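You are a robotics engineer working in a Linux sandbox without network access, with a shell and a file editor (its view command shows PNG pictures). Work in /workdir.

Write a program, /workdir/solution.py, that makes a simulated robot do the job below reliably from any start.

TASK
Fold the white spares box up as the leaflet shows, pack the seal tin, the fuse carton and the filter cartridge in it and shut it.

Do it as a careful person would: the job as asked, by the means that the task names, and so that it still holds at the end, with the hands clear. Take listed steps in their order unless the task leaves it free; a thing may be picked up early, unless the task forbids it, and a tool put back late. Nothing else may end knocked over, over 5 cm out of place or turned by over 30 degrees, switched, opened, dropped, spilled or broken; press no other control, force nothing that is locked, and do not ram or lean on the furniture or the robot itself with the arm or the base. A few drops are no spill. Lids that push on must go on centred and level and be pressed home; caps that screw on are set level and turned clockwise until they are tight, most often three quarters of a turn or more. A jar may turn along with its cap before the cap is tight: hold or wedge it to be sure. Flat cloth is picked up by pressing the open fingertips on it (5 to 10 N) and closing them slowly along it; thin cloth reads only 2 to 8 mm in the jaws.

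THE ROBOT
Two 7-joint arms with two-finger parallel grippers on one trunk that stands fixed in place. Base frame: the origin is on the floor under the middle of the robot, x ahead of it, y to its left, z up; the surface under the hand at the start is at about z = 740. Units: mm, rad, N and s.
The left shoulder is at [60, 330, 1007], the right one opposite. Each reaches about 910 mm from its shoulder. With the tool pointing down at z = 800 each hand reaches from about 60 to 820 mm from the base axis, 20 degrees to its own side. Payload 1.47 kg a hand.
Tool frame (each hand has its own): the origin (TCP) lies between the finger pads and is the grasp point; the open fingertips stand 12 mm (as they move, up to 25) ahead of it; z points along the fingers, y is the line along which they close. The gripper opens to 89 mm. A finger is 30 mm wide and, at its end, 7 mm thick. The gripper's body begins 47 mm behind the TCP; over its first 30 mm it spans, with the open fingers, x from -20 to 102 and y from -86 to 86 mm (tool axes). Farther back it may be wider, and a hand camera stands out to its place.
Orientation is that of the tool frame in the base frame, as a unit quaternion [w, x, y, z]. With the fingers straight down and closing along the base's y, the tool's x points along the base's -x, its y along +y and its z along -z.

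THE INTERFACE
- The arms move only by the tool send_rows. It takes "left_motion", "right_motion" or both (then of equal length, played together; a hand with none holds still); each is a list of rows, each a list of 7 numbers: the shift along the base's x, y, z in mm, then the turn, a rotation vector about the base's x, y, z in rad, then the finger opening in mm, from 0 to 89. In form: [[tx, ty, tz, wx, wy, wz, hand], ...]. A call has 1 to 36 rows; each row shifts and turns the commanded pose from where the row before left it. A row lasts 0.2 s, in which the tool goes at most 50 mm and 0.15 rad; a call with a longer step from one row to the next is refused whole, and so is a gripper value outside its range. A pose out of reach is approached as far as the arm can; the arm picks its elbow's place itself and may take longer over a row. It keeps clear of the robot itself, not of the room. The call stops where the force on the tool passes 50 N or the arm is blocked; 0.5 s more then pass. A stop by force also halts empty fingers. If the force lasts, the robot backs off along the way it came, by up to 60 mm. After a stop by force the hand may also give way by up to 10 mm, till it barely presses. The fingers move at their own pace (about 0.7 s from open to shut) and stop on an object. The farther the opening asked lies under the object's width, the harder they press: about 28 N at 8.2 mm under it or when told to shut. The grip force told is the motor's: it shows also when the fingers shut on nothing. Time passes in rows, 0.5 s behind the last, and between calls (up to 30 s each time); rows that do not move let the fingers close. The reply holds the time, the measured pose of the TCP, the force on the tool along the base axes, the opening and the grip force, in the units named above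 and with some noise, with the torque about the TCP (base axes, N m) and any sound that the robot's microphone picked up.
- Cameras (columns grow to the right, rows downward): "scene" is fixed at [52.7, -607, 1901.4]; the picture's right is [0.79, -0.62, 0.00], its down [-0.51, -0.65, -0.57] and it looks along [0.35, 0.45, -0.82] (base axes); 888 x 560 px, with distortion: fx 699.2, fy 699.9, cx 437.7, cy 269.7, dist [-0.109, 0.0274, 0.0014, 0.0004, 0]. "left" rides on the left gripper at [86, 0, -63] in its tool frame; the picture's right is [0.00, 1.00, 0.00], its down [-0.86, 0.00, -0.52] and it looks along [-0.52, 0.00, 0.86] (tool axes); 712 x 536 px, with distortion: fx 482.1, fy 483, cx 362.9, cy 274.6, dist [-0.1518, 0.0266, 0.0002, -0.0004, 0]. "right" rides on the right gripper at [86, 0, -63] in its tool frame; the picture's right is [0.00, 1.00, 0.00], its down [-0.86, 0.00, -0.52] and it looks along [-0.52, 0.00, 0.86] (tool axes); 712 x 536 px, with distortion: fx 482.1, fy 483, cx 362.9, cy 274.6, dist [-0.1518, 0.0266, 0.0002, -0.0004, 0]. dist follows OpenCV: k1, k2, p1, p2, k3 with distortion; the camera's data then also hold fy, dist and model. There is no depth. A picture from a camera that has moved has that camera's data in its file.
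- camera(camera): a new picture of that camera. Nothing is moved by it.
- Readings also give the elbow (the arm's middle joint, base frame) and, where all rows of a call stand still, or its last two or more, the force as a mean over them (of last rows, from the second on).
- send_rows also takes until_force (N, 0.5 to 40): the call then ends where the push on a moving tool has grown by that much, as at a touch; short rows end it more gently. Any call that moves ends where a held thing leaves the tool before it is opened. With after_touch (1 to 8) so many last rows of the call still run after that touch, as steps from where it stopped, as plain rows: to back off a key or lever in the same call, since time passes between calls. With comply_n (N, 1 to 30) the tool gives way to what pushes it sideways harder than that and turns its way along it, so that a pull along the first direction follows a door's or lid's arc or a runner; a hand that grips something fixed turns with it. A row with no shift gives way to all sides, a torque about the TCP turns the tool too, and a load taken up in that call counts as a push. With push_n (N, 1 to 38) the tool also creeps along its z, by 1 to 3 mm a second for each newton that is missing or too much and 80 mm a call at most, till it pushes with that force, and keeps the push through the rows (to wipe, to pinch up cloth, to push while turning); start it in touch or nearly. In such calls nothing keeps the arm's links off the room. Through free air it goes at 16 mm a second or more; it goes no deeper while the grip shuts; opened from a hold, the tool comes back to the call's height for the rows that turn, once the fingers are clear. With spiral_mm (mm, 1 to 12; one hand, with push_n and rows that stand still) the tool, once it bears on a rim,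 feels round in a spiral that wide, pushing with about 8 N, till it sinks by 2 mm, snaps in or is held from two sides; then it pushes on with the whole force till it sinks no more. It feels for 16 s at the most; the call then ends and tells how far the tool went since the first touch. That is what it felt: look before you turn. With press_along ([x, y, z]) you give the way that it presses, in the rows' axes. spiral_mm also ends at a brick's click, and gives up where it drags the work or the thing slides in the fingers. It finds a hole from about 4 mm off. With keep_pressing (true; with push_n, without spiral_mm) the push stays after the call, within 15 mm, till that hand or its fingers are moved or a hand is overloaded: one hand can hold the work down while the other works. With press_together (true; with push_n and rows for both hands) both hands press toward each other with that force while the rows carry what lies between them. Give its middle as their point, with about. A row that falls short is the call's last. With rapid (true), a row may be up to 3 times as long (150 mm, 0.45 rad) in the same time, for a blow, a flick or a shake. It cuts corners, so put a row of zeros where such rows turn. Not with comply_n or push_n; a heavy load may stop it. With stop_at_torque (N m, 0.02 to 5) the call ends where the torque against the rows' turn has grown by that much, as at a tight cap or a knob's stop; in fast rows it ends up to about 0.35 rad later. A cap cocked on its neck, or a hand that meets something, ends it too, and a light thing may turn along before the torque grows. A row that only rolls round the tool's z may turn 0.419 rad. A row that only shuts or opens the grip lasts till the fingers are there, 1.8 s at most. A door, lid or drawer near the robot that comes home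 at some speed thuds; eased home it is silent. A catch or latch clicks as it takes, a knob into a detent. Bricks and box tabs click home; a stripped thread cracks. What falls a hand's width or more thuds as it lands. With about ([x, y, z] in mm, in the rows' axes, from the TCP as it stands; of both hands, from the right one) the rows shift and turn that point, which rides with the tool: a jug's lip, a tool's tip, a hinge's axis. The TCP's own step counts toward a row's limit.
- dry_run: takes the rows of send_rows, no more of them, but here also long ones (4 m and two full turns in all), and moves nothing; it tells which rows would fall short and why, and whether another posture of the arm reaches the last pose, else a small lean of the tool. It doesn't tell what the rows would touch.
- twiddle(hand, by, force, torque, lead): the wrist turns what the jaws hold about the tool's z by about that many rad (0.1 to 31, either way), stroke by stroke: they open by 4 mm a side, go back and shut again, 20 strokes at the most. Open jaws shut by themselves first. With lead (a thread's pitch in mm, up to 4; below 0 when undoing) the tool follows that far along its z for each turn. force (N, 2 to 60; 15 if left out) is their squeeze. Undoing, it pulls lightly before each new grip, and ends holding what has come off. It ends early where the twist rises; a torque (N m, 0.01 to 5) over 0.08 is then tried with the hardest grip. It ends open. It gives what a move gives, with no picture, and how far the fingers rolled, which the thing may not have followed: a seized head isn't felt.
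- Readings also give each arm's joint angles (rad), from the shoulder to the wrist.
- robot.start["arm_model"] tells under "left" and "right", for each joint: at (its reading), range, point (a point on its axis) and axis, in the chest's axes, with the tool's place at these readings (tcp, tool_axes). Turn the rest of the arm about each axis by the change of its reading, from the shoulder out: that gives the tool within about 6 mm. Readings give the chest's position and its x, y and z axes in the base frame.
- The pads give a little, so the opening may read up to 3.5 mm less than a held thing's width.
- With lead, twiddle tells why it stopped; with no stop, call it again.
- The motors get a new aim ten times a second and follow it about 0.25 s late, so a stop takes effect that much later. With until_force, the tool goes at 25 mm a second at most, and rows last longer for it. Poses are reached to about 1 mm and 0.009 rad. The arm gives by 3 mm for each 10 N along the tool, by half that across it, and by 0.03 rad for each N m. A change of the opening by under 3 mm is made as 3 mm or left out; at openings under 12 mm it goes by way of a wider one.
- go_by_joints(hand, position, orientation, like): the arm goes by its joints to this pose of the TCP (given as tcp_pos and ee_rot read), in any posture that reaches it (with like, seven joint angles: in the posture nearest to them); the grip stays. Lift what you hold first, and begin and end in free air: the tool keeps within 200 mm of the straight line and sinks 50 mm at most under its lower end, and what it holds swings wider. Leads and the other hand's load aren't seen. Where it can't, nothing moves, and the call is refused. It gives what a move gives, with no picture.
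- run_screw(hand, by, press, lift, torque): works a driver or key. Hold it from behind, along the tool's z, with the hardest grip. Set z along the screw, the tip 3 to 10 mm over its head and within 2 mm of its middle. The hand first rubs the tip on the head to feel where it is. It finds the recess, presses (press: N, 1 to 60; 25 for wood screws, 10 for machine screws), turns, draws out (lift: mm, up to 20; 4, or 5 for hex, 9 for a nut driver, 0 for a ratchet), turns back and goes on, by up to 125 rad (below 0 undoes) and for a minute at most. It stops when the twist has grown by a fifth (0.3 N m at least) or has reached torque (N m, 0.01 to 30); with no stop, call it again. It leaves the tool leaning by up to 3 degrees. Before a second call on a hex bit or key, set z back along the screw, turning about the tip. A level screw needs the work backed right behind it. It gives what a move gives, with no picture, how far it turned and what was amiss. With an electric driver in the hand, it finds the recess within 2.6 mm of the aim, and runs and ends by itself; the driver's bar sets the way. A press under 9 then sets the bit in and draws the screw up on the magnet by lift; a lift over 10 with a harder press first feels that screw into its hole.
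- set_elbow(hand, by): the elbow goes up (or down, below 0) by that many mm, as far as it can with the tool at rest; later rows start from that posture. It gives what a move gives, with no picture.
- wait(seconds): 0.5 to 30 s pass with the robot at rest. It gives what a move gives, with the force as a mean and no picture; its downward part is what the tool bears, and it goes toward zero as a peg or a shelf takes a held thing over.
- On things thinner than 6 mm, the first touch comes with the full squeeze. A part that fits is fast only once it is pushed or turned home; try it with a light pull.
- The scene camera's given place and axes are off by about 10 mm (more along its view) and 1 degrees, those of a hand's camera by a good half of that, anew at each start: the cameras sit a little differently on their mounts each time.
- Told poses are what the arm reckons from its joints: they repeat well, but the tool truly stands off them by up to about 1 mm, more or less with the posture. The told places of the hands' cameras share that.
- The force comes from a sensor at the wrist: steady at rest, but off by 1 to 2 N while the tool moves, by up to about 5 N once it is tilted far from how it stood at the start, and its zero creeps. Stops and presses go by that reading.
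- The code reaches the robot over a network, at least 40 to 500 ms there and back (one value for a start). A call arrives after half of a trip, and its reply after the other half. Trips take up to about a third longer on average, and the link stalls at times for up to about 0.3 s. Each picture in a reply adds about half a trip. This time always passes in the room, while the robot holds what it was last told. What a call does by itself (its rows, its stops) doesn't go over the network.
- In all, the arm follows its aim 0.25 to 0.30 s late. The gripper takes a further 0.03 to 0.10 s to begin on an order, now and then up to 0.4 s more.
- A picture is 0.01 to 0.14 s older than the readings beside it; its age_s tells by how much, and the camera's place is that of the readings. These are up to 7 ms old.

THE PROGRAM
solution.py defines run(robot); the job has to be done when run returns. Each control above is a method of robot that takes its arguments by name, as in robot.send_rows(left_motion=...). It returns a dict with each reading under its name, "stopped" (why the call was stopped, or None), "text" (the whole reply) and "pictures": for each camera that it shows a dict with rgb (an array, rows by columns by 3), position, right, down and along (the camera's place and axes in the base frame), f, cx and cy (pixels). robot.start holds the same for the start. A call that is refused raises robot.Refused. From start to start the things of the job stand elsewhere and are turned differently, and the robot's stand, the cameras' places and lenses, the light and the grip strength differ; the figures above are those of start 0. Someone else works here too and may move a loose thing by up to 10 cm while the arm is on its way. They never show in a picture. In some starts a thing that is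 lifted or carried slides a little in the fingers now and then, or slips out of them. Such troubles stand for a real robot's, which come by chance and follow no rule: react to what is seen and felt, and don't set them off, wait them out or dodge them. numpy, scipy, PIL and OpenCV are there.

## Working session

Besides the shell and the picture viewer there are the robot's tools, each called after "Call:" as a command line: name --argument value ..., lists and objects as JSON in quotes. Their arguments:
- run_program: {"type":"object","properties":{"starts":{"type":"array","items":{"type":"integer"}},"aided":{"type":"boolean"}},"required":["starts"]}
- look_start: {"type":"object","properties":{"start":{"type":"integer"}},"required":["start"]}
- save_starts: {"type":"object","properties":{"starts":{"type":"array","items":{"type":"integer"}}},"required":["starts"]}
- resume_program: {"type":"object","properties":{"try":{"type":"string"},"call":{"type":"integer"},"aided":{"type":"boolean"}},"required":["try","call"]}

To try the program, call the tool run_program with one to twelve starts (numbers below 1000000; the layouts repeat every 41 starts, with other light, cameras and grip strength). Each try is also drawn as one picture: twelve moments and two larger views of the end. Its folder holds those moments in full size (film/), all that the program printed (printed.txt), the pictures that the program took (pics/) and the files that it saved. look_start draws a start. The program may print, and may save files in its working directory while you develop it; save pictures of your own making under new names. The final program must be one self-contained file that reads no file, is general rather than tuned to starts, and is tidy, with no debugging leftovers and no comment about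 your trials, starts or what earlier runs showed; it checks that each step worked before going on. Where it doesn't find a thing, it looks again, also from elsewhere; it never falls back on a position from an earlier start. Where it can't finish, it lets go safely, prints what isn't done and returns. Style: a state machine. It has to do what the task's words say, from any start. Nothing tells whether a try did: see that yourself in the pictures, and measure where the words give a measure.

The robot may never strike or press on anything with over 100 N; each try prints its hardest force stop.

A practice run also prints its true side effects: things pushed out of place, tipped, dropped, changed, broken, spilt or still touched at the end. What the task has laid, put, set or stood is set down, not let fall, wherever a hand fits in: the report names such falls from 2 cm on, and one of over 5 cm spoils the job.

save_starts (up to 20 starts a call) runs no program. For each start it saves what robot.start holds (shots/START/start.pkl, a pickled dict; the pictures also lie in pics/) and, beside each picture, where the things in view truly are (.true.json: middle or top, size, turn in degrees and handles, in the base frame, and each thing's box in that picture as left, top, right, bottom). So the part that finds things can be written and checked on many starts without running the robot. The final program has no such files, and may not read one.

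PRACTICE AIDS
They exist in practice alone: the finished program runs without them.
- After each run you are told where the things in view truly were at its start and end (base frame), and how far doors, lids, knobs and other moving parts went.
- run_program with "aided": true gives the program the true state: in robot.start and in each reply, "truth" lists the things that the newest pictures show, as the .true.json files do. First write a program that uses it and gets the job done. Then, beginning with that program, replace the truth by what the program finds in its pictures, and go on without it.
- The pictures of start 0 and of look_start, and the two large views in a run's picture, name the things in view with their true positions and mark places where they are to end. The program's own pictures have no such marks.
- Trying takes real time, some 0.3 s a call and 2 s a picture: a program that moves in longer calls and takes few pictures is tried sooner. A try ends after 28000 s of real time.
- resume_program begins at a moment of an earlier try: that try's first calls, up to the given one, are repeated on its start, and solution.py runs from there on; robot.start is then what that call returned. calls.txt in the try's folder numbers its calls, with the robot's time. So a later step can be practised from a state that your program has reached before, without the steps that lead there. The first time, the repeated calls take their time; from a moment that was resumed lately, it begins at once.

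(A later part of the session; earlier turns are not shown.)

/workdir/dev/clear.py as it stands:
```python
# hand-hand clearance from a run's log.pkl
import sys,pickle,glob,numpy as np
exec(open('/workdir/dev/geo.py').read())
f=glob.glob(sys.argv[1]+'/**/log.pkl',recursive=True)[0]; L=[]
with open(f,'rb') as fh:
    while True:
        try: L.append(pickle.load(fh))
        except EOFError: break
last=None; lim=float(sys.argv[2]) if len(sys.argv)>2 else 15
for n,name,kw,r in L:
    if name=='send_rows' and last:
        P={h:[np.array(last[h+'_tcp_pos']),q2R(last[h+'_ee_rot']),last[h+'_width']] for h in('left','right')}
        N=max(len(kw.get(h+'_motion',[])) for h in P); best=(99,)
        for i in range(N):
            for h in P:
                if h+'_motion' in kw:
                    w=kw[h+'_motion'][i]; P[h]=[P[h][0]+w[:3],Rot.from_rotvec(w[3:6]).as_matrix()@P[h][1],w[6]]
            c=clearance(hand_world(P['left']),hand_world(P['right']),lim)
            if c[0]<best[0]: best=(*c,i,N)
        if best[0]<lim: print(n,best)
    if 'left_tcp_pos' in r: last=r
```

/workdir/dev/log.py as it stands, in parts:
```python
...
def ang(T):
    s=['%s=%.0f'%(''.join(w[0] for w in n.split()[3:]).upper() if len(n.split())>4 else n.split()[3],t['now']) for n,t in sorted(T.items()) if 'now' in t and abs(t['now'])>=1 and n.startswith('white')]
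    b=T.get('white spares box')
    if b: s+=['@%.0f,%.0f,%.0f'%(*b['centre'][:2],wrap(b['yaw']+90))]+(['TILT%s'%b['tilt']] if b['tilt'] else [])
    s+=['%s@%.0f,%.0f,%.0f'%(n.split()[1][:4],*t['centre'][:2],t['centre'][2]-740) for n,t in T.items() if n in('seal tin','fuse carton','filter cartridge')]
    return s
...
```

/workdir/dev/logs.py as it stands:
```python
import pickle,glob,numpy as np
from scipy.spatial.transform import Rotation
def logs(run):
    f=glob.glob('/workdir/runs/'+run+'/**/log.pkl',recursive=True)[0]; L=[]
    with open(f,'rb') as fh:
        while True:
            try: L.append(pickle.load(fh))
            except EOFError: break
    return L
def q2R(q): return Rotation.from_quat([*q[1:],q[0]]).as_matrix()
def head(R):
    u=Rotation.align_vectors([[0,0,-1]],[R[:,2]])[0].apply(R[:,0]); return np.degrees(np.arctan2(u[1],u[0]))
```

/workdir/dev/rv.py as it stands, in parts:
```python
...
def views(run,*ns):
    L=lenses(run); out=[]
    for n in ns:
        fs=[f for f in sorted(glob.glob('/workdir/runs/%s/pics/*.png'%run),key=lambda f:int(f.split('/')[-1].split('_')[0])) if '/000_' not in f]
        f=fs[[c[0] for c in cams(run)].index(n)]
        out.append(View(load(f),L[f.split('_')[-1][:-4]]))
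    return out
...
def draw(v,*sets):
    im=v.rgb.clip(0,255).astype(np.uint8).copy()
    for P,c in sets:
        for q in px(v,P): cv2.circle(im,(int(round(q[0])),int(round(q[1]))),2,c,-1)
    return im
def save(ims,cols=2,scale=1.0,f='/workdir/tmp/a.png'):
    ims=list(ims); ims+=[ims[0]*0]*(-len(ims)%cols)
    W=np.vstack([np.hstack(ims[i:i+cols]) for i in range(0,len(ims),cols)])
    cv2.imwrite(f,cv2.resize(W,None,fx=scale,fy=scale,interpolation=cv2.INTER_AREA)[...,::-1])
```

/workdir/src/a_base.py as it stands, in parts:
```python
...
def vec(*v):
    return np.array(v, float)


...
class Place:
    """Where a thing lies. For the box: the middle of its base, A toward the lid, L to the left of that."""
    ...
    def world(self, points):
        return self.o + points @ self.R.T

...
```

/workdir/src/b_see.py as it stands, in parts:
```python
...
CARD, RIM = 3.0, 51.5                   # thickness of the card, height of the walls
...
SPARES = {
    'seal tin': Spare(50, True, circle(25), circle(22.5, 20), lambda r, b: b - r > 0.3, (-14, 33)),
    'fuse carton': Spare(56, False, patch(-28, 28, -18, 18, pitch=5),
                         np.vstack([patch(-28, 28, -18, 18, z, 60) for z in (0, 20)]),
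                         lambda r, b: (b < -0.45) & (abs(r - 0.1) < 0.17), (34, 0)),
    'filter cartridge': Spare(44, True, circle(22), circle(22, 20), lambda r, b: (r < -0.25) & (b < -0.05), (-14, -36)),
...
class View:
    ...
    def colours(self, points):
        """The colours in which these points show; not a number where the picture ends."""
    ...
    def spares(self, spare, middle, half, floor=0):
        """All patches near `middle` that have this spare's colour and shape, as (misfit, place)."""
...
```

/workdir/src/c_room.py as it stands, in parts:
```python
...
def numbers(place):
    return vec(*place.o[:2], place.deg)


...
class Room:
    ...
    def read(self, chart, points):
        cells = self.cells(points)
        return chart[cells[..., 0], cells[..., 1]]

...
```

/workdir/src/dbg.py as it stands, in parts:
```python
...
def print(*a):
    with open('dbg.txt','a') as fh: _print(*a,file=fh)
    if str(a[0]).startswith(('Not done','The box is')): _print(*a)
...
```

```bash
cd /workdir && cat > tmp/t.py <<'E'
exec(open('/workdir/dev/rv.py').read())
ims=[]
for run,ns,tr in (('049_start8',(315,316),(446.4,23.4,89.9)),('049_start0',(255,256),(456.5,24,89.6))):
    vs=views(run,*ns); box=Place(*tr)
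    for v in vs:
        a=np.arange(-90,130,0.4); l=np.arange(-100,100,0.4)
        P=np.stack(np.broadcast_arrays(a[None,:],l[:,None],RIM),-1)
        ims.append(np.nan_to_num(v.colours(box.world(P))).clip(0,255).astype(np.uint8))
save(ims,2,1.0)
E
python tmp/t.py; python dev/log.py 049_start0 14 72
```

```text
14 t38 raise_sides.travel |l 0,12,23 f=1,-0,0 w48.8 |r 1,-114,27 f=0,-0,0 w45.2   | 
17 t41 hold.shift |l 0,12,11 f=1,-0,0 w48.8   | 
18 t42 hold.press |l 1,12,8 f=-5,1,26 w51.5   | 
19 t44 hold.press |l 0,12,9 f=-2,-0,24 w51.1   | 
20 t45 hold.press |l 0,12,9 f=-1,-0,26 w51.5   | 
21 t46 stand_up.lift_flap |r -1,-113,6 f=0,-0,0 w45.2   | 
22 t49 lift_flap.touch |r -0,-114,3 f=0,-0,0 w45.2 STOP  | 
23 t51 lift_flap.shift |r 1,-108,2 f=-2,-8,4 w47.2   | 
24 t52 bear_on.shift |r 1,-108,2 f=-2,-10,4 w47.2   | @449,151,6
25 t55 lift_flap.roll_up |r 1,-95,40 f=-3,-12,6 w47.6   | RS=40 @449,152,6
26 t57 stand_up.fold_over |r 1,-114,8 f=0,-0,0 w45.2   | RS=15
27 t62 stand_up.fold_over |r 1,-46,34 f=-0,-4,1 w14.0   | RS=135
28 t64 stand_up.fold_over |r 1,-41,29 f=-5,-12,10 w14.4   | RBE=-23 RFE=-23 RS=146
29 t66 raise_sides.stand_up |r -1,-82,65 f=0,-0,-0 w45.2   | RBE=-9 RFE=-9 RS=78
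30 t67 travel.release |l -2,12,15 f=0,-0,-0 w48.8 STOP  | 
31 t68 travel.release |l 5,11,32 f=0,-0,-0 w48.8   | 
32 t73 raise_sides.travel |l 0,113,27 f=-0,-0,0 w46.0 |r -0,-11,24 f=0,0,0 w48.4   | 
35 t75 hold.shift |r -0,-11,12 f=0,0,0 w48.4   | 
36 t77 hold.press |r 2,-10,9 f=-6,-6,24 w51.9   | 
37 t78 hold.press |r 0,-10,9 f=-2,0,24 w51.5   | 
38 t80 hold.press |r -0,-10,8 f=-2,-1,25 w51.9   | 
39 t81 stand_up.lift_flap |l -0,114,6 f=0,-0,0 w46.0   | 
40 t84 lift_flap.touch |l -1,114,3 f=-0,-1,0 w46.0 STOP  | 
41 t85 lift_flap.shift |l 1,104,5 f=-0,3,5 w46.8   | 
42 t87 bear_on.shift |l 1,101,5 f=-1,3,6 w46.8   | 
43 t88 bear_on.shift |l 1,97,5 f=-0,3,5 w46.8   | 
44 t90 bear_on.shift |l 1,93,5 f=-0,4,6 w46.8   | 
45 t91 bear_on.shift |l 1,89,5 f=-0,3,6 w46.8   | 
46 t94 lift_flap.roll_up |l -0,78,29 f=0,-0,0 w46.0   | 
47 t96 stand_up.fold_over |l -1,116,7 f=0,-0,0 w46.0   | 
48 t101 stand_up.fold_over |l -1,45,32 f=1,-0,0 w13.7   | 
49 t103 stand_up.fold_over |l -0,37,24 f=1,-0,0 w13.7   | 
50 t105 raise_sides.stand_up |l -0,84,66 f=0,-1,0 w44.9   | 
51 t106 travel.release |r -1,-11,9 f=1,1,2 w49.1 STOP  | RS=77
52 t108 travel.release |r 5,-7,33 f=-0,0,-0 w49.1   | @449,151,6
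53 t112 locate.travel |l -71,99,340 f=0,-1,-1 w88.9 |r -90,-91,341 f=-0,1,1 w88.9   | 
54 t114 locate.settle |l -71,97,339 f=0,-0,-0 w88.9   | 
55 t116 locate.settle |r -90,-91,340 f=-0,1,0 w88.9   | 
58 t121 raise_sides.travel |l 0,114,28 f=0,-0,-0 w45.2 |r -2,-11,26 f=0,0,-0 w49.9   | 
61 t124 hold.shift |r -1,-11,13 f=-0,-0,0 w49.9   | 
62 t126 hold.press |r 1,-10,9 f=-6,-7,25 w52.6   | @449,152,6
63 t127 hold.press |r -0,-11,9 f=-1,-0,22 w52.3   | 
64 t129 stand_up.lift_flap |l -0,113,6 f=-0,-1,-0 w45.2   | 
65 t131 lift_flap.touch |l 0,113,3 f=-0,-0,0 w45.2 STOP  | 
66 t133 lift_flap.shift |l 0,108,2 f=0,11,2 w47.6   | 
67 t134 bear_on.shift |l 0,108,2 f=0,10,2 w47.6   | 
68 t137 lift_flap.roll_up |l 0,94,43 f=-3,11,6 w47.6   | LS=44 @450,152,6
69 t139 stand_up.fold_over |l 0,114,8 f=-0,-0,0 w45.2   | LS=17
70 t144 stand_up.fold_over |l 0,46,34 f=-1,5,3 w14.8   | LBE=-2 LFE=-2 LS=136
71 t146 stand_up.fold_over |l 0,41,28 f=-5,10,12 w14.8   | LBE=-25 LFE=-25 LS=146
72 t148 raise_sides.stand_up |l 0,81,66 f=0,-1,0 w44.9   | LBE=-10 LFE=-10 LS=78
```

View /workdir/tmp/a.png

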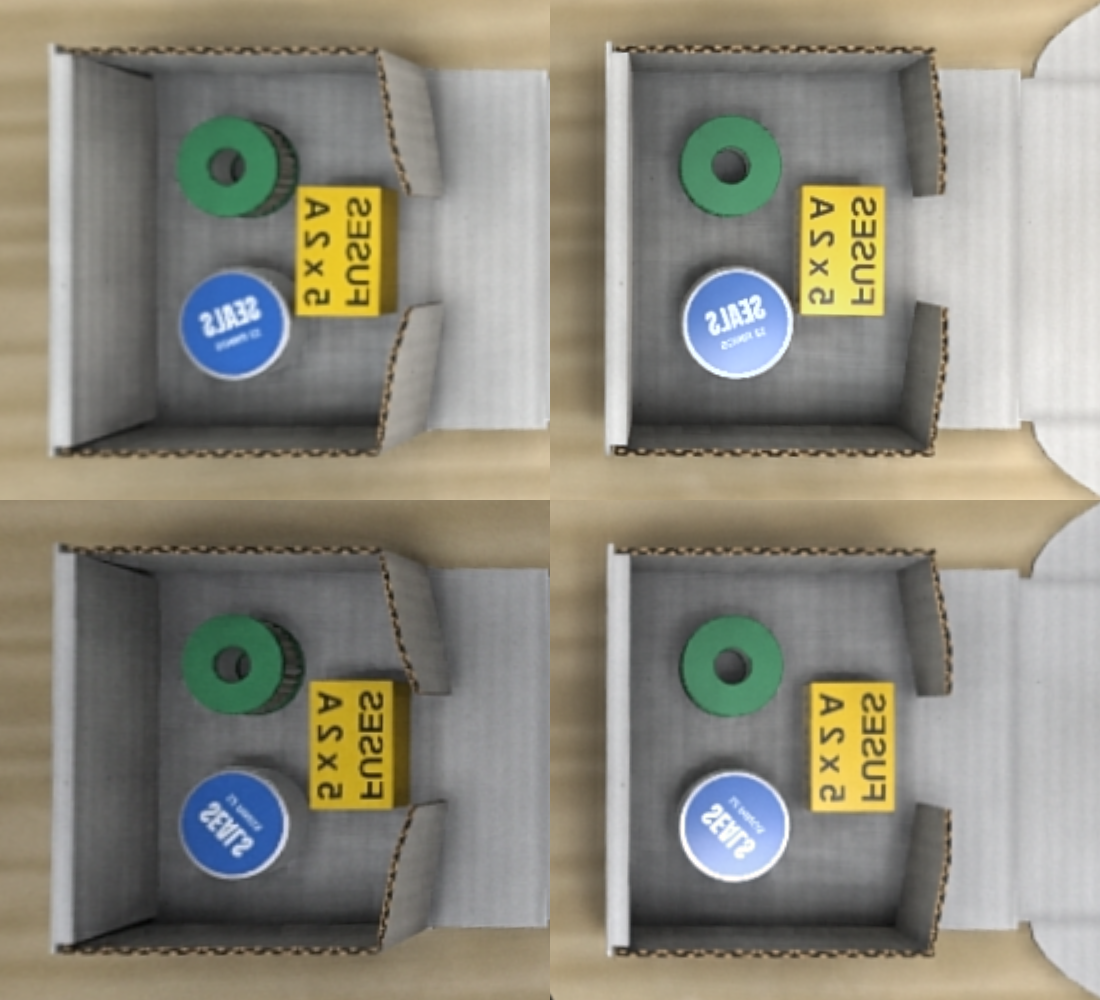

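```bash
cd /workdir && cat > tmp/t.py <<'E'
import sys; sys.path.insert(0,'/workdir/dev')
from logs import *
import glob,os
for d in sorted(glob.glob('runs/04[5-9]_*')):
  run=os.path.basename(d)
  try: L=list(logs(run))
  except Exception as e: continue
  for i,(n,name,kw,r) in enumerate(L):
    if r.get('stack',[''])[-2:]==['lift_flap','touch']:
        h='left' if 'left_motion' in kw else 'right'
        s=run+' %d %s %s '%(n,h[0],r['stack'][0][:9])
        for (n2,_,kw2,r2) in L[i-1:i+2]:
            w=r2[h+'_width']; R=q2R(r2[h+'_ee_rot']); tip=r2[h+'_tcp_pos']+R[:,2]*np.interp(w,[0,10,30,50,70,89],[24.6,25,24.9,22.8,19,12.1])
            z=tip[2]-740-abs(R[2,1])*w/2
            s+='| z%.1f f=%s w%.1f '%(z,np.round(r2[h+'_wrist_force'],1),w)
        print(s,str(r['stopped'])[:20])
E
python tmp/t.py; python dev/log.py 049_start8 154 164
```

```text
048_start0 22 r raise_sid | z4.9 f=[0.  0.1 0.1] w44.5 | z0.5 f=[0.2 0.5 1. ] w44.5 | z0.7 f=[-2.3 -9.9  4.2] w46.4  stopped in row 7 (ri
048_start0 39 l raise_sid | z3.7 f=[ 0.  -0.3  0. ] w46.0 | z0.8 f=[-0.1 -0.4  0. ] w46.0 | z1.1 f=[-0.9 11.5  0.3] w48.0  stopped in row 6 (le
048_start0 77 r raise_fro | z4.5 f=[0.  0.1 0.3] w44.9 | z0.7 f=[ 0.3 -0.1  0.7] w44.9 | z0.6 f=[-9.  -3.7  3.6] w46.8  stopped in row 7 (ri
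048_start8 81 r raise_sid | z3.5 f=[0.9 0.1 0.1] w45.2 | z0.5 f=[ 0.5 -0.6  1.6] w45.2 | z0.4 f=[-2.6 -9.9  4.5] w47.2  stopped in row 7 (ri
048_start8 97 l raise_sid | z4.2 f=[-0.2 -0.6  0. ] w46.4 | z0.7 f=[ 0.  -0.5  0.3] w46.4 | z0.8 f=[ 1.3 12.5  0.4] w46.4  stopped in row 7 (le
048_start8 117 r raise_fro | z3.4 f=[ 0.4 -0.3 -0.1] w44.4 | z-0.9 f=[ 0.3 -0.2  0. ] w44.4 | z-0.9 f=[-9.7 -1.9  2.4] w46.0  stopped in row 8 (ri
048_start8 136 r raise_fro | z3.8 f=[0.6 0.  0.3] w44.4 | z0.7 f=[0.2 0.  0. ] w44.4 | z0.5 f=[-8.  -1.3  1.8] w46.0  stopped in row 6 (ri
049_start0 22 r raise_sid | z4.2 f=[ 0.1 -0.1  0. ] w45.2 | z0.6 f=[ 0.1 -0.2  0.2] w45.2 | z0.5 f=[-1.2 -8.4  3.6] w47.2  stopped in row 8 (ri
049_start0 40 l raise_sid | z4.3 f=[ 0.1 -0.4  0. ] w46.0 | z0.9 f=[-0.1 -0.6  0.1] w46.0 | z3.3 f=[-0.5  2.8  5.2] w46.8  stopped in row 7 (le
049_start0 65 l raise_sid | z3.9 f=[ 0.  -0.6 -0.2] w45.2 | z0.7 f=[ 0.  -0.5  0.1] w45.2 | z0.5 f=[-0.9 10.6  1.9] w47.6  stopped in row 7 (le
049_start0 127 r raise_fro | z4.6 f=[0.2 0.2 0.6] w45.2 | z0.6 f=[0.3 0.5 0.6] w45.2 | z0.5 f=[-8.4 -3.   2.5] w46.8  stopped in row 7 (ri
049_start0 275 l crease | z4.1 f=[-0.4 -1.3  0.3] w44.5 | z0.6 f=[-1.2 -2.   2.6] w44.9 | z0.6 f=[-2.9 -0.9  0.6] w45.2  stopped in row 6 (le
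049_start0 286 l crease | z3.6 f=[-0.1 -1.3  1.2] w44.5 | z3.6 f=[ 0.  -1.3  1.1] w44.9 | z3.7 f=[ 0.5 -1.4  1.8] w44.9  stopped in row 4 (le
049_start0 299 l crease | z4.6 f=[-0.1 -1.4  0.5] w45.6 | z0.8 f=[ 0.  -1.2  0.5] w45.6 | z1.2 f=[-0.9 11.7  0.9] w48.0  stopped in row 7 (le
049_start8 72 r raise_sid | z3.6 f=[ 0.3 -0.2 -0.1] w45.2 | z0.5 f=[ 0.7  0.1 -0.1] w45.2 | z0.5 f=[ -2.8 -10.5   5.8] w47.2  stopped in row 7 (ri
049_start8 88 l raise_sid | z5.1 f=[ 0.1 -1.1 -0.1] w46.8 | z0.8 f=[ 0.  -0.5  0. ] w46.8 | z3.3 f=[-0.6  0.3  5.8] w44.8  stopped in row 7 (le
049_start8 113 l raise_sid | z4.4 f=[ 0.  -0.5  0. ] w44.8 | z0.8 f=[ 0.3 -0.5 -0.1] w44.8 | z3.5 f=[-0.6  3.5  6.1] w45.6  stopped in row 7 (le
049_start8 139 l raise_sid | z4.3 f=[ 0.1 -0.5 -0.3] w45.2 | z0.8 f=[ 0.3 -0.4 -0.1] w45.2 | z1.3 f=[ 0.9 12.7  0.4] w47.6  stopped in row 8 (le
049_start8 216 r raise_fro | z3.7 f=[ 0.6 -0.1  0.2] w44.4 | z-1.1 f=[ 0.4 -0.1  0.4] w44.4 | z-0.9 f=[-7.9 -1.   0.9] w46.0  stopped in row 9 (ri
154 t277 fold_ears.travel |l -118,147,67 f=1,-0,-0 w12.0 |r -0,-12,25 f=0,-0,0 w49.6   | 
157 t279 hold.shift |r 0,-12,11 f=-0,0,0 w49.6   | 
158 t280 hold.press |r 2,-12,9 f=-5,-7,24 w52.4   | @423,169,-2
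159 t282 hold.press |r 1,-12,9 f=-2,0,23 w51.6   | 
160 t284 fold_ears.travel |l -120,147,66 f=0,-0,-0 w12.0   | 
161 t285 fold_ears.fold_ear |l -120,124,8 f=1,-1,-0 w12.0   | 
162 t290 fold_ears.fold_ear |l -25,73,9 f=0,-1,0 w32.8   | LFE=154 LS=70
163 t292 fold_ears.fold_ear |l -42,73,35 f=1,1,1 w50.0 STOP  | LBE=-9 LFE=132 LS=84 @418,177,-1
164 t293 back_off.release |r 4,-7,33 f=0,0,0 w49.6   | LS=87 @418,179,-2
```

```bash
cd /workdir && cat > tmp/t.py <<'E'
import sys; sys.path.insert(0,'/workdir/dev')
from logs import *
for n,name,kw,r in logs('049_start8'):
    if 159<=n<=163 or n in(181,182,183):
        print(n,r['stack'][-2:],r['stopped'])
        for h in('left','right'): print('  ',h,r[h+'_tcp_pos'],r[h+'_wrist_force'],r[h+'_joint angles'],r[h+'_elbow'])
        if n==163: print({k:v for k,v in r.items() if k not in('truth',) and not k.startswith(('left_','right_'))})
E
python tmp/t.py; python dev/clear.py runs/049_start8 25 | head -20; ls runs/049_start8/film; cat runs/049_start8/printed.txt | head -20
```

```text
159 ['hold', 'press'] None
   left [311.3, 327.6, 830.3] [0.4, -0.5, -0.2] [0.353, -0.555, -0.691, 2.927, 0.03, 0.764, -0.3] [-40.9, 403.0, 1276.9]
   right [424.5, 145.7, 769.3] [-1.5, 0.4, 22.8] [-1.703, -0.684, 2.52, 1.922, 1.318, 0.621, 1.491] [118.9, -118.0, 1207.2]
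160 ['fold_ears', 'travel'] None
   left [309.9, 328.2, 829.5] [0.0, -0.4, -0.2] [0.351, -0.555, -0.698, 2.929, 0.035, 0.768, -0.311] [-40.9, 403.0, 1276.9]
   right [424.3, 145.8, 769.1] [-2.6, -0.4, 25.9] [-1.702, -0.684, 2.52, 1.923, 1.321, 0.62, 1.487] [118.9, -118.0, 1207.2]
161 ['fold_ears', 'fold_ear'] None
   left [309.6, 304.5, 770.9] [0.5, -0.7, -0.2] [0.674, -0.307, -0.883, 2.971, 0.312, 0.476, -0.497] [41.1, 396.9, 1296.0]
   right [424.3, 145.8, 769.1] [-2.4, -0.2, 25.6] [-1.702, -0.684, 2.52, 1.923, 1.321, 0.62, 1.487] [118.9, -118.0, 1207.2]
162 ['fold_ears', 'fold_ear'] None
   left [402.6, 250.3, 772.2] [0.1, -0.7, 0.1] [1.108, 0.127, -1.002, 2.627, 0.915, 0.632, -0.731] [129.0, 291.1, 1294.0]
   right [424.0, 145.8, 769.1] [-2.1, -0.6, 26.3] [-1.698, -0.684, 2.519, 1.925, 1.325, 0.616, 1.487] [118.0, -117.3, 1207.0]
163 ['fold_ears', 'fold_ear'] stopped in row 7 (right hand): the force on the tool passed its limit at 50 N (the readings are from after the stop); the commanded pose is now the measured one
   left [385.1, 250.3, 795.9] [1.0, 0.6, 0.9] [1.079, -0.14, -1.016, 2.728, 0.548, 0.541, -0.447] [92.9, 363.1, 1301.1]
   right [423.0, 148.4, 770.4] [0.1, 1.1, 1.1] [-1.695, -0.686, 2.513, 1.922, 1.321, 0.625, 1.489] [117.0, -116.9, 1207.1]
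{'stopped': 'stopped in row 7 (right hand): the force on the tool passed its limit at 50 N (the readings are from after the stop); the commanded pose is now the measured one', 'time_s': 291.9, "left joints allow a turn about the tool's z of": [3.84, -3.491], 'chest position': [-0.2, 1.0, 1006.8], 'chest axes': [[1.0, 0.0003, 0.0004], [-0.0003, 1.0, -0.0007], [-0.0004, 0.0007, 1.0]], 'stops so far': '1, the hardest at 50 N', 'stopped in row 7 (right hand)': 'the force on the tool passed its limit at 50 N (the readings are from after the stop); the commanded pose is now the measured one', 'stack': ['fold_ears', 'fold_ear'], 'box': array([424.39394621, 167.28744908,  -1.99611913])}
181 ['fold_ears', 'fold_ear'] None
   left [443.4, 253.9, 772.4] [-0.1, -1.1, -0.1] [0.667, 0.199, -0.593, 2.496, 0.885, 0.654, -0.691] [156.9, 291.1, 1285.9]
   right [418.3, 151.0, 769.0] [-2.3, -1.6, 24.9] [-1.677, -0.695, 2.505, 1.915, 1.306, 0.632, 1.499] [114.0, -115.2, 1205.1]
182 ['fold_ears', 'fold_ear'] None
   left [462.4, 265.9, 825.3] [0.2, -0.4, -0.4] [0.66, 0.075, -0.653, 2.442, 0.649, 0.752, -0.51] [129.9, 315.9, 1296.0]
   right [418.4, 151.6, 768.4] [-1.3, -0.4, 24.3] [-1.677, -0.696, 2.505, 1.915, 1.311, 0.628, 1.492] [113.9, -114.0, 1204.9]
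183 ['fold_ears', 'straighten'] None
   left [418.7, 271.7, 838.9] [0.4, -0.3, -0.4] [0.707, -0.155, -0.705, 2.609, 0.396, 0.689, -0.314] [77.9, 358.9, 1303.0]
   right [418.1, 151.6, 768.5] [-2.4, -1.5, 27.2] [-1.672, -0.696, 2.503, 1.916, 1.311, 0.623, 1.494] [113.1, -113.9, 1205.0]
76 (20.1, 'bbox', 'link-', 14, 20)
77 (22.1, 'bbox', 'link-', 5, 6)
78 (24.5, 'bbox', 'link-', 0, 6)
96 (20.2, 'link+', 'bbox', 14, 20)
97 (22.2, 'link+', 'bbox', 5, 6)
98 (22.2, 'link+', 'bbox', 0, 6)
121 (20.7, 'link+', 'bbox', 14, 20)
122 (21.9, 'link+', 'bbox', 5, 6)
123 (22.8, 'link+', 'bbox', 0, 6)
144 (21.9, 'link+', 'bbox', 14, 20)
145 (24.7, 'link+', 'bbox', 5, 6)
209 (7.3, 'bbox', 'cam', 8, 19)
229 (14.1, 'link-', 'finger+', 15, 16)
232 (0.0, 'bbox', 'cam', 9, 20)
237 (20.0, 'body', 'cam', 7, 18)
253 (0.0, 'bbox', 'cam', 6, 19)
00_0s.png
01_29s.png
02_65s.png
03_88s.png
04_115s.png
05_164s.png
06_202s.png
07_290s.png
08_361s.png
09_455s.png
10_625s.png
11_682s.png
Not done: shutting the lid.
```

View /workdir/runs/049_start8/film/07_290s.png

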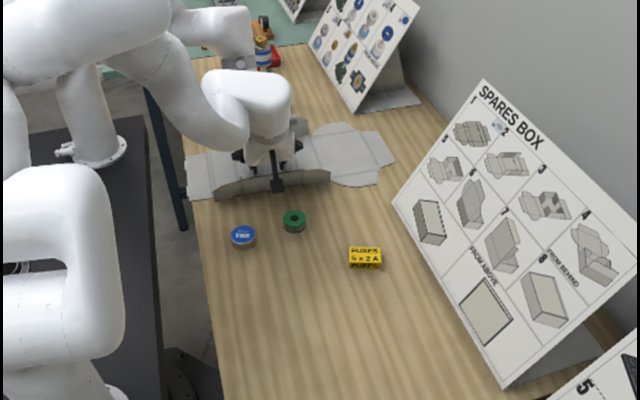

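```bash
cd /workdir && python dev/log.py 049_start0 147 244 | grep -v "locate\|travel.release"
```

```text
147 t311 roll_front.travel |l 69,-0,79 f=-0,-1,0 w88.9 |r -159,1,98 f=0,0,1 w59.7   | 
149 t313 roll_front.hold_sides |l 68,-0,60 f=-0,-1,0 w88.9   | 
150 t325 roll_front.hold_sides |l 68,-0,51 f=-0,-1,2 w69.0   | FW=39 LFE=81 LS=86 RS=85 @452,150,6
151 t326 hold_sides.press |l 69,1,44 f=0,0,7 w71.4   | FW=37 LBE=78 LFE=88 LS=92 RBE=78 RFE=88 RS=92
152 t328 roll_front.roll_front |r -160,-1,62 f=0,1,0 w59.7   | LBE=79
153 t332 roll_front.roll_front |r -50,0,55 f=-1,1,2 w62.8   | FW=90 IW=15 LBE=84 LFE=90 RBE=81 RFE=90 WT=58
154 t335 roll_front.roll_front |r -54,0,21 f=-0,-1,4 w29.6   | FW=88 IW=48 LBE=89 RBE=84 WT=98 @453,150,6
155 t339 roll_front.roll_front |r -65,-0,5 f=-2,-0,1 w9.4   | FW=90 IW=110 LBE=88 WT=70 @452,151,6
156 t341 roll_front.lock_front |r -63,-1,8 f=0,-0,0 w25.4   | IW=109
157 t344 roll_front.lock_front |r -62,-1,57 f=0,0,0 w0.0   | 
158 t346 lock_front.press |r -60,0,55 f=-4,-9,24 w0.0   | IW=108 LBE=89
159 t347 lock_front.press |r -61,0,55 f=2,3,20 w0.0   | 
160 t348 lock_front.press |r -61,0,55 f=-2,-4,27 w0.0   | 
161 t350 lock_front.release |r -62,-0,63 f=-0,0,0 w0.0   | 
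169 t366 roll_front.travel |l 68,0,81 f=-0,-1,0 w88.1 |r -160,0,99 f=0,1,1 w58.9   | 
171 t368 roll_front.hold_sides |l 68,-0,59 f=-0,-1,0 w88.1   | 
172 t370 roll_front.hold_sides |l 68,-0,49 f=-0,-1,0 w69.8   | 
173 t372 hold_sides.press |l 72,-1,46 f=0,-0,10 w72.2   | BW=2 LBE=78 RBE=78 TILT2
174 t373 roll_front.roll_front |r -160,0,60 f=0,0,1 w58.9   | IW=107 LBE=81 RBE=80
175 t378 roll_front.roll_front |r -49,-0,53 f=0,1,1 w61.6   | LBE=87 RBE=87
176 t380 roll_front.roll_front |r -53,-0,20 f=0,0,1 w30.8   | LBE=94 LS=91 RBE=94 @456,153,6
177 t384 roll_front.roll_front |r -61,0,5 f=2,1,0 w9.4   | IW=110 LBE=93 @454,153,6
178 t386 roll_front.lock_front |r -63,-1,8 f=0,0,1 w25.4   | IW=108 LBE=92 RBE=93 WT=71
179 t389 roll_front.lock_front |r -61,-0,56 f=1,0,1 w0.0   | 
180 t391 lock_front.press |r -60,1,55 f=-4,-10,25 w0.0   | IW=106 LBE=93 RBE=94 WT=73 @454,154,6
181 t392 lock_front.press |r -60,1,54 f=4,5,20 w0.0  click, click | FW=89 IW=91 WT=88
182 t393 lock_front.press |r -59,1,53 f=0,-4,27 w0.0   | FW=90 IW=88 WT=91
183 t395 lock_front.release |r -61,-1,60 f=0,0,0 w0.0   | FW=89 LBE=92 RBE=93
190 t408 take.travel |l 29,227,357 f=0,-1,0 w88.5 |r 72,-210,81 f=0,0,0 w75.7   | 
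192 t410 pack.take |r 71,-211,29 f=1,0,1 w61.6   | 
193 t411 take.touch |r 71,-211,9 f=0,0,1 w61.6   | 
194 t414 take.shift |r 71,-211,7 f=1,0,1 w48.8   | tin@551,-44,10
195 t418 pack.carry |r -15,32,71 f=0,0,0 w48.8   | tin@435,188,73
197 t420 set_down.carry |r -15,33,36 f=0,0,1 w48.8   | tin@435,188,38
198 t423 set_down.touch |r -15,34,11 f=1,0,1 w48.8 STOP  | tin@435,189,13
199 t425 set_down.shift |r -15,33,12 f=1,0,1 w56.9   | 
200 t426 pack.set_down |r -15,33,101 f=0,0,1 w88.9   | 
203 t432 search.travel |l -43,270,359 f=-0,-1,-0 w88.5 |r -56,-272,329 f=1,1,0 w88.9   | 
205 t438 search.travel |l -41,270,359 f=-0,-1,0 w88.5 |r -88,-512,329 f=0,0,0 w88.9   | 
207 t444 search.travel |l -41,270,359 f=-0,-1,-0 w88.5 |r -82,-490,329 f=1,0,1 w88.9   | 
209 t448 search.travel |l 4,185,328 f=-1,-1,0 w88.5 |r -150,-562,358 f=1,1,1 w88.9   | 
211 t453 take.travel |l 29,225,358 f=0,-1,-0 w88.5 |r -47,-270,81 f=1,0,1 w78.8   | 
213 t455 pack.take |r -50,-271,29 f=1,0,1 w67.5   | 
214 t457 take.touch |r -50,-271,9 f=1,0,1 w67.5   | 
215 t458 take.shift |r -50,-272,7 f=1,0,1 w56.6   | 
216 t463 pack.carry |r 38,-1,71 f=0,1,0 w56.6   | cart@490,161,74
218 t465 set_down.carry |r 38,-1,35 f=1,1,1 w56.6   | cart@491,161,38
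219 t468 set_down.touch |r 37,-0,10 f=0,1,1 w56.6 STOP  | @451,158,7 cart@490,161,13
220 t470 set_down.shift |r 37,-0,11 f=0,0,1 w63.2   | 
221 t472 pack.set_down |r 38,-1,99 f=1,0,1 w88.9   | 
224 t478 search.travel |l -42,270,359 f=-0,-1,-0 w88.5 |r -57,-272,329 f=1,0,0 w88.9   | 
226 t484 search.travel |l -42,270,359 f=-1,-1,-0 w88.5 |r -87,-512,329 f=0,1,0 w88.9   | 
228 t490 search.travel |l -42,270,359 f=-0,-1,-0 w88.5 |r -85,-490,329 f=0,0,0 w88.9   | 
230 t494 search.travel |l 5,185,329 f=-1,-1,0 w88.5 |r -149,-563,359 f=0,1,1 w88.9   | 
232 t499 take.travel |l 29,225,357 f=1,-1,0 w88.5 |r 9,-374,79 f=1,0,0 w69.4   | 
234 t501 pack.take |r 10,-372,28 f=0,0,0 w56.6   | 
235 t503 take.touch |r 11,-372,10 f=0,1,1 w56.6   | 
236 t504 take.shift |r 11,-372,7 f=0,0,1 w42.1   | 
237 t509 pack.carry |r -14,-36,71 f=0,-0,0 w42.1   | cart@443,119,74
239 t511 set_down.carry |r -14,-36,35 f=1,0,0 w42.1   | cart@443,120,38
240 t514 set_down.touch |r -15,-35,10 f=0,0,1 w42.1 STOP  | cart@442,120,13
241 t516 set_down.shift |r -14,-36,11 f=0,0,0 w51.1   | cart@443,120,13
242 t518 pack.set_down |r -14,-35,102 f=1,1,0 w88.9   | 
```

```bash
cd /workdir && cat > tmp/t.py <<'E'
import sys; sys.path.insert(0,'/workdir/dev')
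from logs import *
from log import ang,wrap
import glob,os
for d in sorted(glob.glob('runs/0[2-4]*_*')):
  run=os.path.basename(d)
  try: L=list(logs(run))
  except Exception as e: continue
  T={}; out=[]
  for i,(n,name,kw,r) in enumerate(L):
    for t in r.get('truth',[]): T[t['name']]=t
    A=[a for a in ang(T) if a.startswith(('IW','WT','FW'))]
    iw=[int(a[3:]) for a in A if a.startswith('IW')]
    if 'click' in str(r.get('heard','')) or (iw and iw[0]>80 and kw.get('push_n') and 'right_motion' in kw and r['right_width']<5):
        b=T['white spares box']; R=Rotation.from_euler('z',b['yaw']+90,degrees=True).as_matrix(); o=np.array([*b['centre'][:2],740])
        h='right'; w=r[h+'_width']; tip=r[h+'_tcp_pos']+q2R(r[h+'_ee_rot'])[:,2]*np.interp(w,[0,10,30,50,70,89],[24.6,25,24.9,22.8,19,12.1])
        print(run,n,kw.get('push_n'),kw.get('until_force'),((tip-o)@R).round(1),(np.array(r[h+'_wrist_force'])@R).round(0),'x',(q2R(r[h+'_ee_rot'])[:,0]@R).round(1),w,A,r.get('heard',''))
E
python tmp/t.py | tail -40
```

```text
029_start0 11 20 None [-61.   -1.1  53.3] [-5. -7. 20.] x [-0. -1.  0.] 0.0 ['FW=91', 'IW=92', 'WT=88'] click, click
029_start0 12 20 None [-61.1  -1.1  53.4] [ 1.  1. 16.] x [-0. -1. -0.] 0.0 ['FW=90', 'IW=91', 'WT=88'] 
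029_start0 13 30 None [-60.8  -1.1  52.8] [-3. -3. 30.] x [-0. -1. -0.] 0.0 ['FW=90', 'IW=86', 'WT=93'] 
029_start0 14 30 None [-61.   -1.1  52.8] [ 2.  2. 28.] x [ 0. -1. -0.] 0.0 ['FW=90', 'IW=86', 'WT=94'] 
029_start0 15 38 None [-61.   -1.   52.6] [-3. -2. 39.] x [ 0. -1. -0.] 0.0 ['FW=90', 'IW=86', 'WT=94'] 
029_start0 16 38 None [-61.2  -1.   52.7] [ 3.  4. 35.] x [ 0. -1. -0.] 0.0 ['FW=90', 'IW=86', 'WT=94'] 
029_start0 17 38 None [-61.3  -1.   52.6] [-1. -1. 40.] x [ 0. -1. -0.] 0.0 ['FW=90', 'IW=85', 'WT=94'] 
035_start0 6 22 None [-57.1  -0.5  54.8] [-2.  6. 18.] x [ 0. -1.  0.] 0.0 ['FW=90', 'IW=94', 'WT=85'] 
035_start0 7 22 None [-57.5  -0.6  54.7] [ 1.  0. 19.] x [ 0. -1.  0.] 0.0 ['FW=90', 'IW=94', 'WT=86'] 
038_start0 9 22 None [-39.7   0.4  47.9] [2. 0. 4.] x [ 0. -1.  0.] 0.0 ['FW=89', 'IW=92', 'WT=87'] 
049_start0 158 24 None [-59.3   0.3  55.1] [-4. -9. 24.] x [-0.  1. -0.] 0.0 ['FW=90', 'IW=108', 'WT=70'] 
049_start0 159 24 None [-59.6   0.3  55.3] [ 2.  3. 19.] x [-0.  1.  0.] 0.0 ['FW=90', 'IW=108', 'WT=70'] 
049_start0 160 24 None [-59.6   0.2  55.2] [-2. -4. 27.] x [-0.  1.  0.] 0.0 ['FW=90', 'IW=108', 'WT=70'] 
049_start0 180 24 None [-62.3  -0.7  54.7] [ -4. -10.  25.] x [-0.  1.  0.] 0.0 ['FW=90', 'IW=106', 'WT=73'] 
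049_start0 181 24 None [-62.1  -0.6  53.6] [ 4.  5. 20.] x [-0.  1.  0.] 0.0 ['FW=89', 'IW=91', 'WT=88'] click, click
049_start0 182 24 None [-61.   -0.6  53.1] [ 0. -4. 27.] x [-0.  1.  0.] 0.0 ['FW=90', 'IW=88', 'WT=91'] 
049_start8 249 24 None [-58.8  -0.8  53.2] [-3. -6. 18.] x [0. 1. 0.] 0.0 ['FW=90', 'IW=89', 'WT=90'] click, click
049_start8 250 24 None [-58.7  -0.8  53.1] [ 0. -0. 22.] x [0. 1. 0.] 0.0 ['FW=90', 'IW=87', 'WT=92'] 
```

```bash
cd /workdir && python dev/log.py 049_start8 237 251 | grep -v "locate\|travel.release"; cat > tmp/t.py <<'E'
import sys; sys.path.insert(0,'/workdir/dev')
from logs import *
from log import ang,wrap
for run,a,b in (('029_start0',1,12),('035_start0',1,12),('038_start0',1,12)):
  T={}
  for i,(n,name,kw,r) in enumerate(logs(run)):
    for t in r.get('truth',[]): T[t['name']]=t
    A=[x for x in ang(T) if x.startswith(('IW','WT','FW'))]
    if a<=n<=b and 'white spares box' in T:
        bb=T['white spares box']; R=Rotation.from_euler('z',bb['yaw']+90,degrees=True).as_matrix(); o=np.array([*bb['centre'][:2],740])
        h='right'; w=r[h+'_width']; tip=r[h+'_tcp_pos']+q2R(r[h+'_ee_rot'])[:,2]*np.interp(w,[0,10,30,50,70,89],[24.6,25,24.9,22.8,19,12.1])
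        print(run,n,name,kw.get('push_n'),((tip-o)@R).round(1),(np.array(r[h+'_wrist_force'])@R).round(0),w,A,r.get('heard',''))
E
python tmp/t.py; cat > tmp/t2.py <<'E'
import sys; sys.path.insert(0,'/workdir/dev')
from logs import *
for n,name,kw,r in logs('049_start0'):
    if n==155:
        for t in r['truth']:
            if t['name'].startswith('white'): print(t)
E
python tmp/t2.py | cut -c1-330
```

```text
237 t442 roll_front.travel |l 68,-0,80 f=1,-1,-0 w88.8 |r -160,0,100 f=1,-0,1 w60.0   | 
239 t443 roll_front.hold_sides |l 68,0,61 f=1,-0,-0 w88.8   | 
240 t455 roll_front.hold_sides |l 68,-0,50 f=1,-0,2 w68.4   | FW=39 LBE=82 LFE=79 LS=84 RFE=80 RS=85
241 t456 hold_sides.press |l 70,-1,43 f=1,-1,5 w70.0   | FW=37 LBE=80 LFE=88 LS=92 RBE=80 RFE=88 RS=92 TILT1
242 t458 roll_front.roll_front |r -160,-1,61 f=1,-0,0 w60.0   | LBE=81 RBE=81
243 t463 roll_front.roll_front |r -50,-1,54 f=-0,-1,2 w63.2   | FW=90 IW=20 LBE=85 LFE=90 RBE=85 RFE=90 WT=55
244 t466 roll_front.roll_front |r -52,-1,22 f=2,0,2 w32.5 STOP  | FW=88 IW=45 LBE=91 LS=90 RBE=91 WT=97 @422,174,0
245 t467 roll_front.roll_front |r -54,-1,20 f=2,-1,4 w32.5   | IW=49
246 t471 roll_front.roll_front |r -64,0,4 f=-1,1,0 w9.6   | FW=90 IW=109 LBE=89 RBE=90 WT=71 @420,174,0
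247 t472 roll_front.lock_front |r -64,0,7 f=0,-0,0 w25.2   | IW=107 WT=72
248 t475 roll_front.lock_front |r -62,-1,56 f=0,-0,0 w0.0   | 
249 t476 lock_front.press |r -60,1,53 f=-3,-6,18 w0.0  click, click | IW=89 LBE=90 WT=90 @420,175,0
250 t478 lock_front.press |r -60,1,53 f=0,-0,22 w0.0   | IW=87 WT=92
251 t479 lock_front.release |r -62,-1,59 f=0,-0,-0 w0.0   | 
029_start0 1 send_rows None [-62.9  -0.6  13.5] [-0. -0.  0.] 25.4 ['FW=90', 'IW=108', 'WT=71'] 
029_start0 2 send_rows None [-63.6  -0.9  13.3] [-2. -2.  0.] 9.8 ['FW=90', 'IW=108', 'WT=72'] 
029_start0 3 send_rows None [-64.1  -0.9  12.9] [-3. -3.  4.] 9.8 ['FW=90', 'IW=108', 'WT=72'] 
029_start0 4 send_rows None [-63.9  -0.7  12.8] [-2. -2.  7.] 9.8 ['FW=90', 'IW=108', 'WT=72'] 
029_start0 5 send_rows None [-63.8  -0.6  12.7] [-5. -5. 14.] 9.8 ['FW=90', 'IW=108', 'WT=72'] 
029_start0 6 send_rows None [-63.8  -0.5  12.7] [-8. -7. 20.] 9.8 ['FW=90', 'IW=108', 'WT=73'] 
029_start0 7 send_rows None [-63.6  -0.4  12.6] [-9. -9. 25.] 9.8 ['FW=90', 'IW=107', 'WT=73'] 
029_start0 8 send_rows None [-63.7  -0.4  12.6] [-2. -1.  6.] 9.8 ['FW=90', 'IW=107', 'WT=73'] 
029_start0 9 send_rows None [-64.1  -1.3  11.2] [0. 0. 0.] 25.4 ['FW=90', 'IW=105', 'WT=74'] 
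029_start0 10 send_rows None [-62.8  -1.6  57. ] [0. 0. 0.] 0.0 ['FW=90', 'IW=104', 'WT=75'] 
029_start0 11 send_rows 20 [-61.   -1.1  53.3] [-5. -7. 20.] 0.0 ['FW=91', 'IW=92', 'WT=88'] click, click
029_start0 12 send_rows 20 [-61.1  -1.1  53.4] [ 1.  1. 16.] 0.0 ['FW=90', 'IW=91', 'WT=88'] 
035_start0 1 send_rows None [-63.4 -54.8  31.1] [ 0. -0.  1.] 9.8 ['FW=90', 'IW=95', 'WT=86'] 
035_start0 2 send_rows None [-63.5 -54.9  31.4] [ 1. -0.  1.] 31.6 ['FW=90', 'IW=94', 'WT=85'] 
035_start0 3 send_rows None [-63.7 -54.8  70.5] [ 0. -0.  1.] 31.6 ['FW=90', 'IW=94', 'WT=85'] 
035_start0 4 send_rows None [-58.8   0.2  80.8] [ 0. -0.  1.] 0.0 ['FW=90', 'IW=94', 'WT=85'] 
035_start0 5 send_rows None [-57.9   0.4  69.7] [ 0. -0.  1.] 0.0 ['FW=90', 'IW=94', 'WT=85'] 
035_start0 6 send_rows 22 [-57.1  -0.5  54.8] [-2.  6. 18.] 0.0 ['FW=90', 'IW=94', 'WT=85'] 
035_start0 7 send_rows 22 [-57.5  -0.6  54.7] [ 1.  0. 19.] 0.0 ['FW=90', 'IW=94', 'WT=86'] 
{'name': 'white spares box', 'centre': [452.0, 151.0, 742.0], 'size': [163.0, 133.0, 3.0], 'yaw': -84.0, 'tilt': 0, 'foot_top_z': [740.0, 744.0]}
{'name': 'white spares box inside', 'top': [454.0, 151.0, 743.0], 'size': [136.0, 96.0], 'yaw': -84.0}
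{'name': 'white spares box inner wall', 'centre': [392.0, 144.0, 770.0], 'handles': [[392.0, 144.0, 753.0]], 'moves': 'turns', 'axis': [-0.11, 0.99, 0.0], 'pivot': [392.0, 144.0, 795.0], 'now': 110.1, 'shut_open': [90.0, 0.0]}
{'name': 'white spares box front wall', 'centre': [386.0, 144.0, 768.0], 'moves': 'turns', 'axis': [-0.11, 0.99, 0.0], 'pivot': [386.0, 144.0, 742.0], 'now': 90.0, 'shut_open': [90.0, 0.0]}
{'name': 'white spares box wall top', 'centre': [389.0, 144.0, 794.0], 'moves': 'turns', 'axis': [-0.11, 0.99, 0.0], 'pivot': [386.0, 144.0, 793.0], 'now': 70.0, 'shut_open': [90.0, 0.0]}
{'name': 'white spares box back wall', 'centre': [544.0, 160.0, 741.0], 'moves': 'turns', 'axis': [0.11, -0.99, 0.0], 'pivot': [518.0, 158.0, 741.0], 'now': 0.3, 'shut_open': [90.0, 0.0]}
{'name': 'white spares box left front ear', 'centre': [384.0, 195.0, 767.0], 'handles': [[386.0, 173.0, 756.0]], 'moves': 'turns', 'axis': [0.01, -0.03, 1.0], 'pivot': [381.0, 224.0, 768.0], 'now': 89.6, 'shut_open': [90.0, 0.0]}
{'name': 'white spares box right front ear', 'centre': [395.0, 93.0, 767.0], 'handles': [[392.0, 115.0, 762.0]], 'moves': 'turns', 'axis': [0.0, -0.03, -1.0], 'pivot': [398.0, 64.0, 768.0], 'now': 89.6, 'shut_open': [90.0, 0.0]}
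{'name': 'white spares box left back ear', 'centre': [510.0, 209.0, 766.0], 'handles': [[513.0, 188.0, 755.0]], 'moves': 'turns', 'axis': [-0.01, 0.03, -1.0], 'pivot': [506.0, 238.0, 768.0], 'now': 88.3, 'shut_open': [90.0, 0.0]}
{'name': 'white spares box right back ear', 'centre': [524.0, 105.0, 766.0], 'handles': [[524.0, 127.0, 761.0]], 'moves': 'turns', 'axis': [0.0, 0.03, 1.0], 'pivot': [523.0, 77.0, 768.0], 'now': 83.8, 'shut_open': [90.0, 0.0]}
{'name': 'white spares box left side', 'centre': [444.0, 231.0, 767.0], 'moves': 'turns', 'axis': [0.99, 0.11, 0.0], 'pivot': [443.0, 232.0, 742.0], 'now': 91.7, 'shut_open': [90.0, 0.0]}
{'name': 'white spares box right side', 'centre': [461.0, 70.0, 767.0], 'moves': 'turns', 'axis': [-0.99, -0.11, 0.0], 'pivot': [461.0, 70.0, 742.0], 'now': 91.7, 'shut_open': [90.0, 0.0]}
{'name': 'white spares box lid', 'centre': [630.0, 169.0, 742.0], 'moves': 'turns', 'axis': [0.11, -0.99, 0.0], 'pivot': [569.0, 163.0, 742.0], 'now': -0.0, 'shut_open': [90.0, 0.0]}Traceback (most recent call last):
  File "/workdir/tmp/t.py", line 11, in <module>
    h='right'; w=r[h+'_width']; tip=r[h+'_tcp_pos']+q2R(r[h+'_ee_rot'])[:,2]*np.interp(w,[0,10,30,50,70,89],[24.6,25,24.9,22.8,19,12.1])
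                 ~^^^^^^^^^^^^
KeyError: 'right_width'
```

```bash
cd /workdir && cat > tmp/t.py <<'E'
exec(open('/workdir/dev/rv.py').read())
ims=[]
for run,sets in (('049_start0',[('seal tin',201,202,435,189),('fuse carton',222,223,490,161),('filter cartridge',243,244,443,120)]),):
  for name,a,b,x,y in sets:
    vs=views(run,a,b)
    for v in vs:
        f=list(v.spares(SPARES[name],vec(x,y,0),80,CARD))
        if f: m,p=min(f,key=lambda t:t[0]); print(name,round(m,2),numbers(p).round(0),x,y)
        else: print(name,None)
        ims.append(draw(v))
save(ims,2,0.8)
E
python tmp/t.py
```

```text
seal tin 1.76 [437. 188.   0.] 435 189
seal tin 3.65 [430. 189.   0.] 435 189
fuse carton 5.48 [493. 165. 108.] 490 161
fuse carton 11.16 [475. 162.  90.] 490 161
filter cartridge 0.65 [444. 122.   0.] 443 120
filter cartridge 0.58 [443. 120.   0.] 443 120
```

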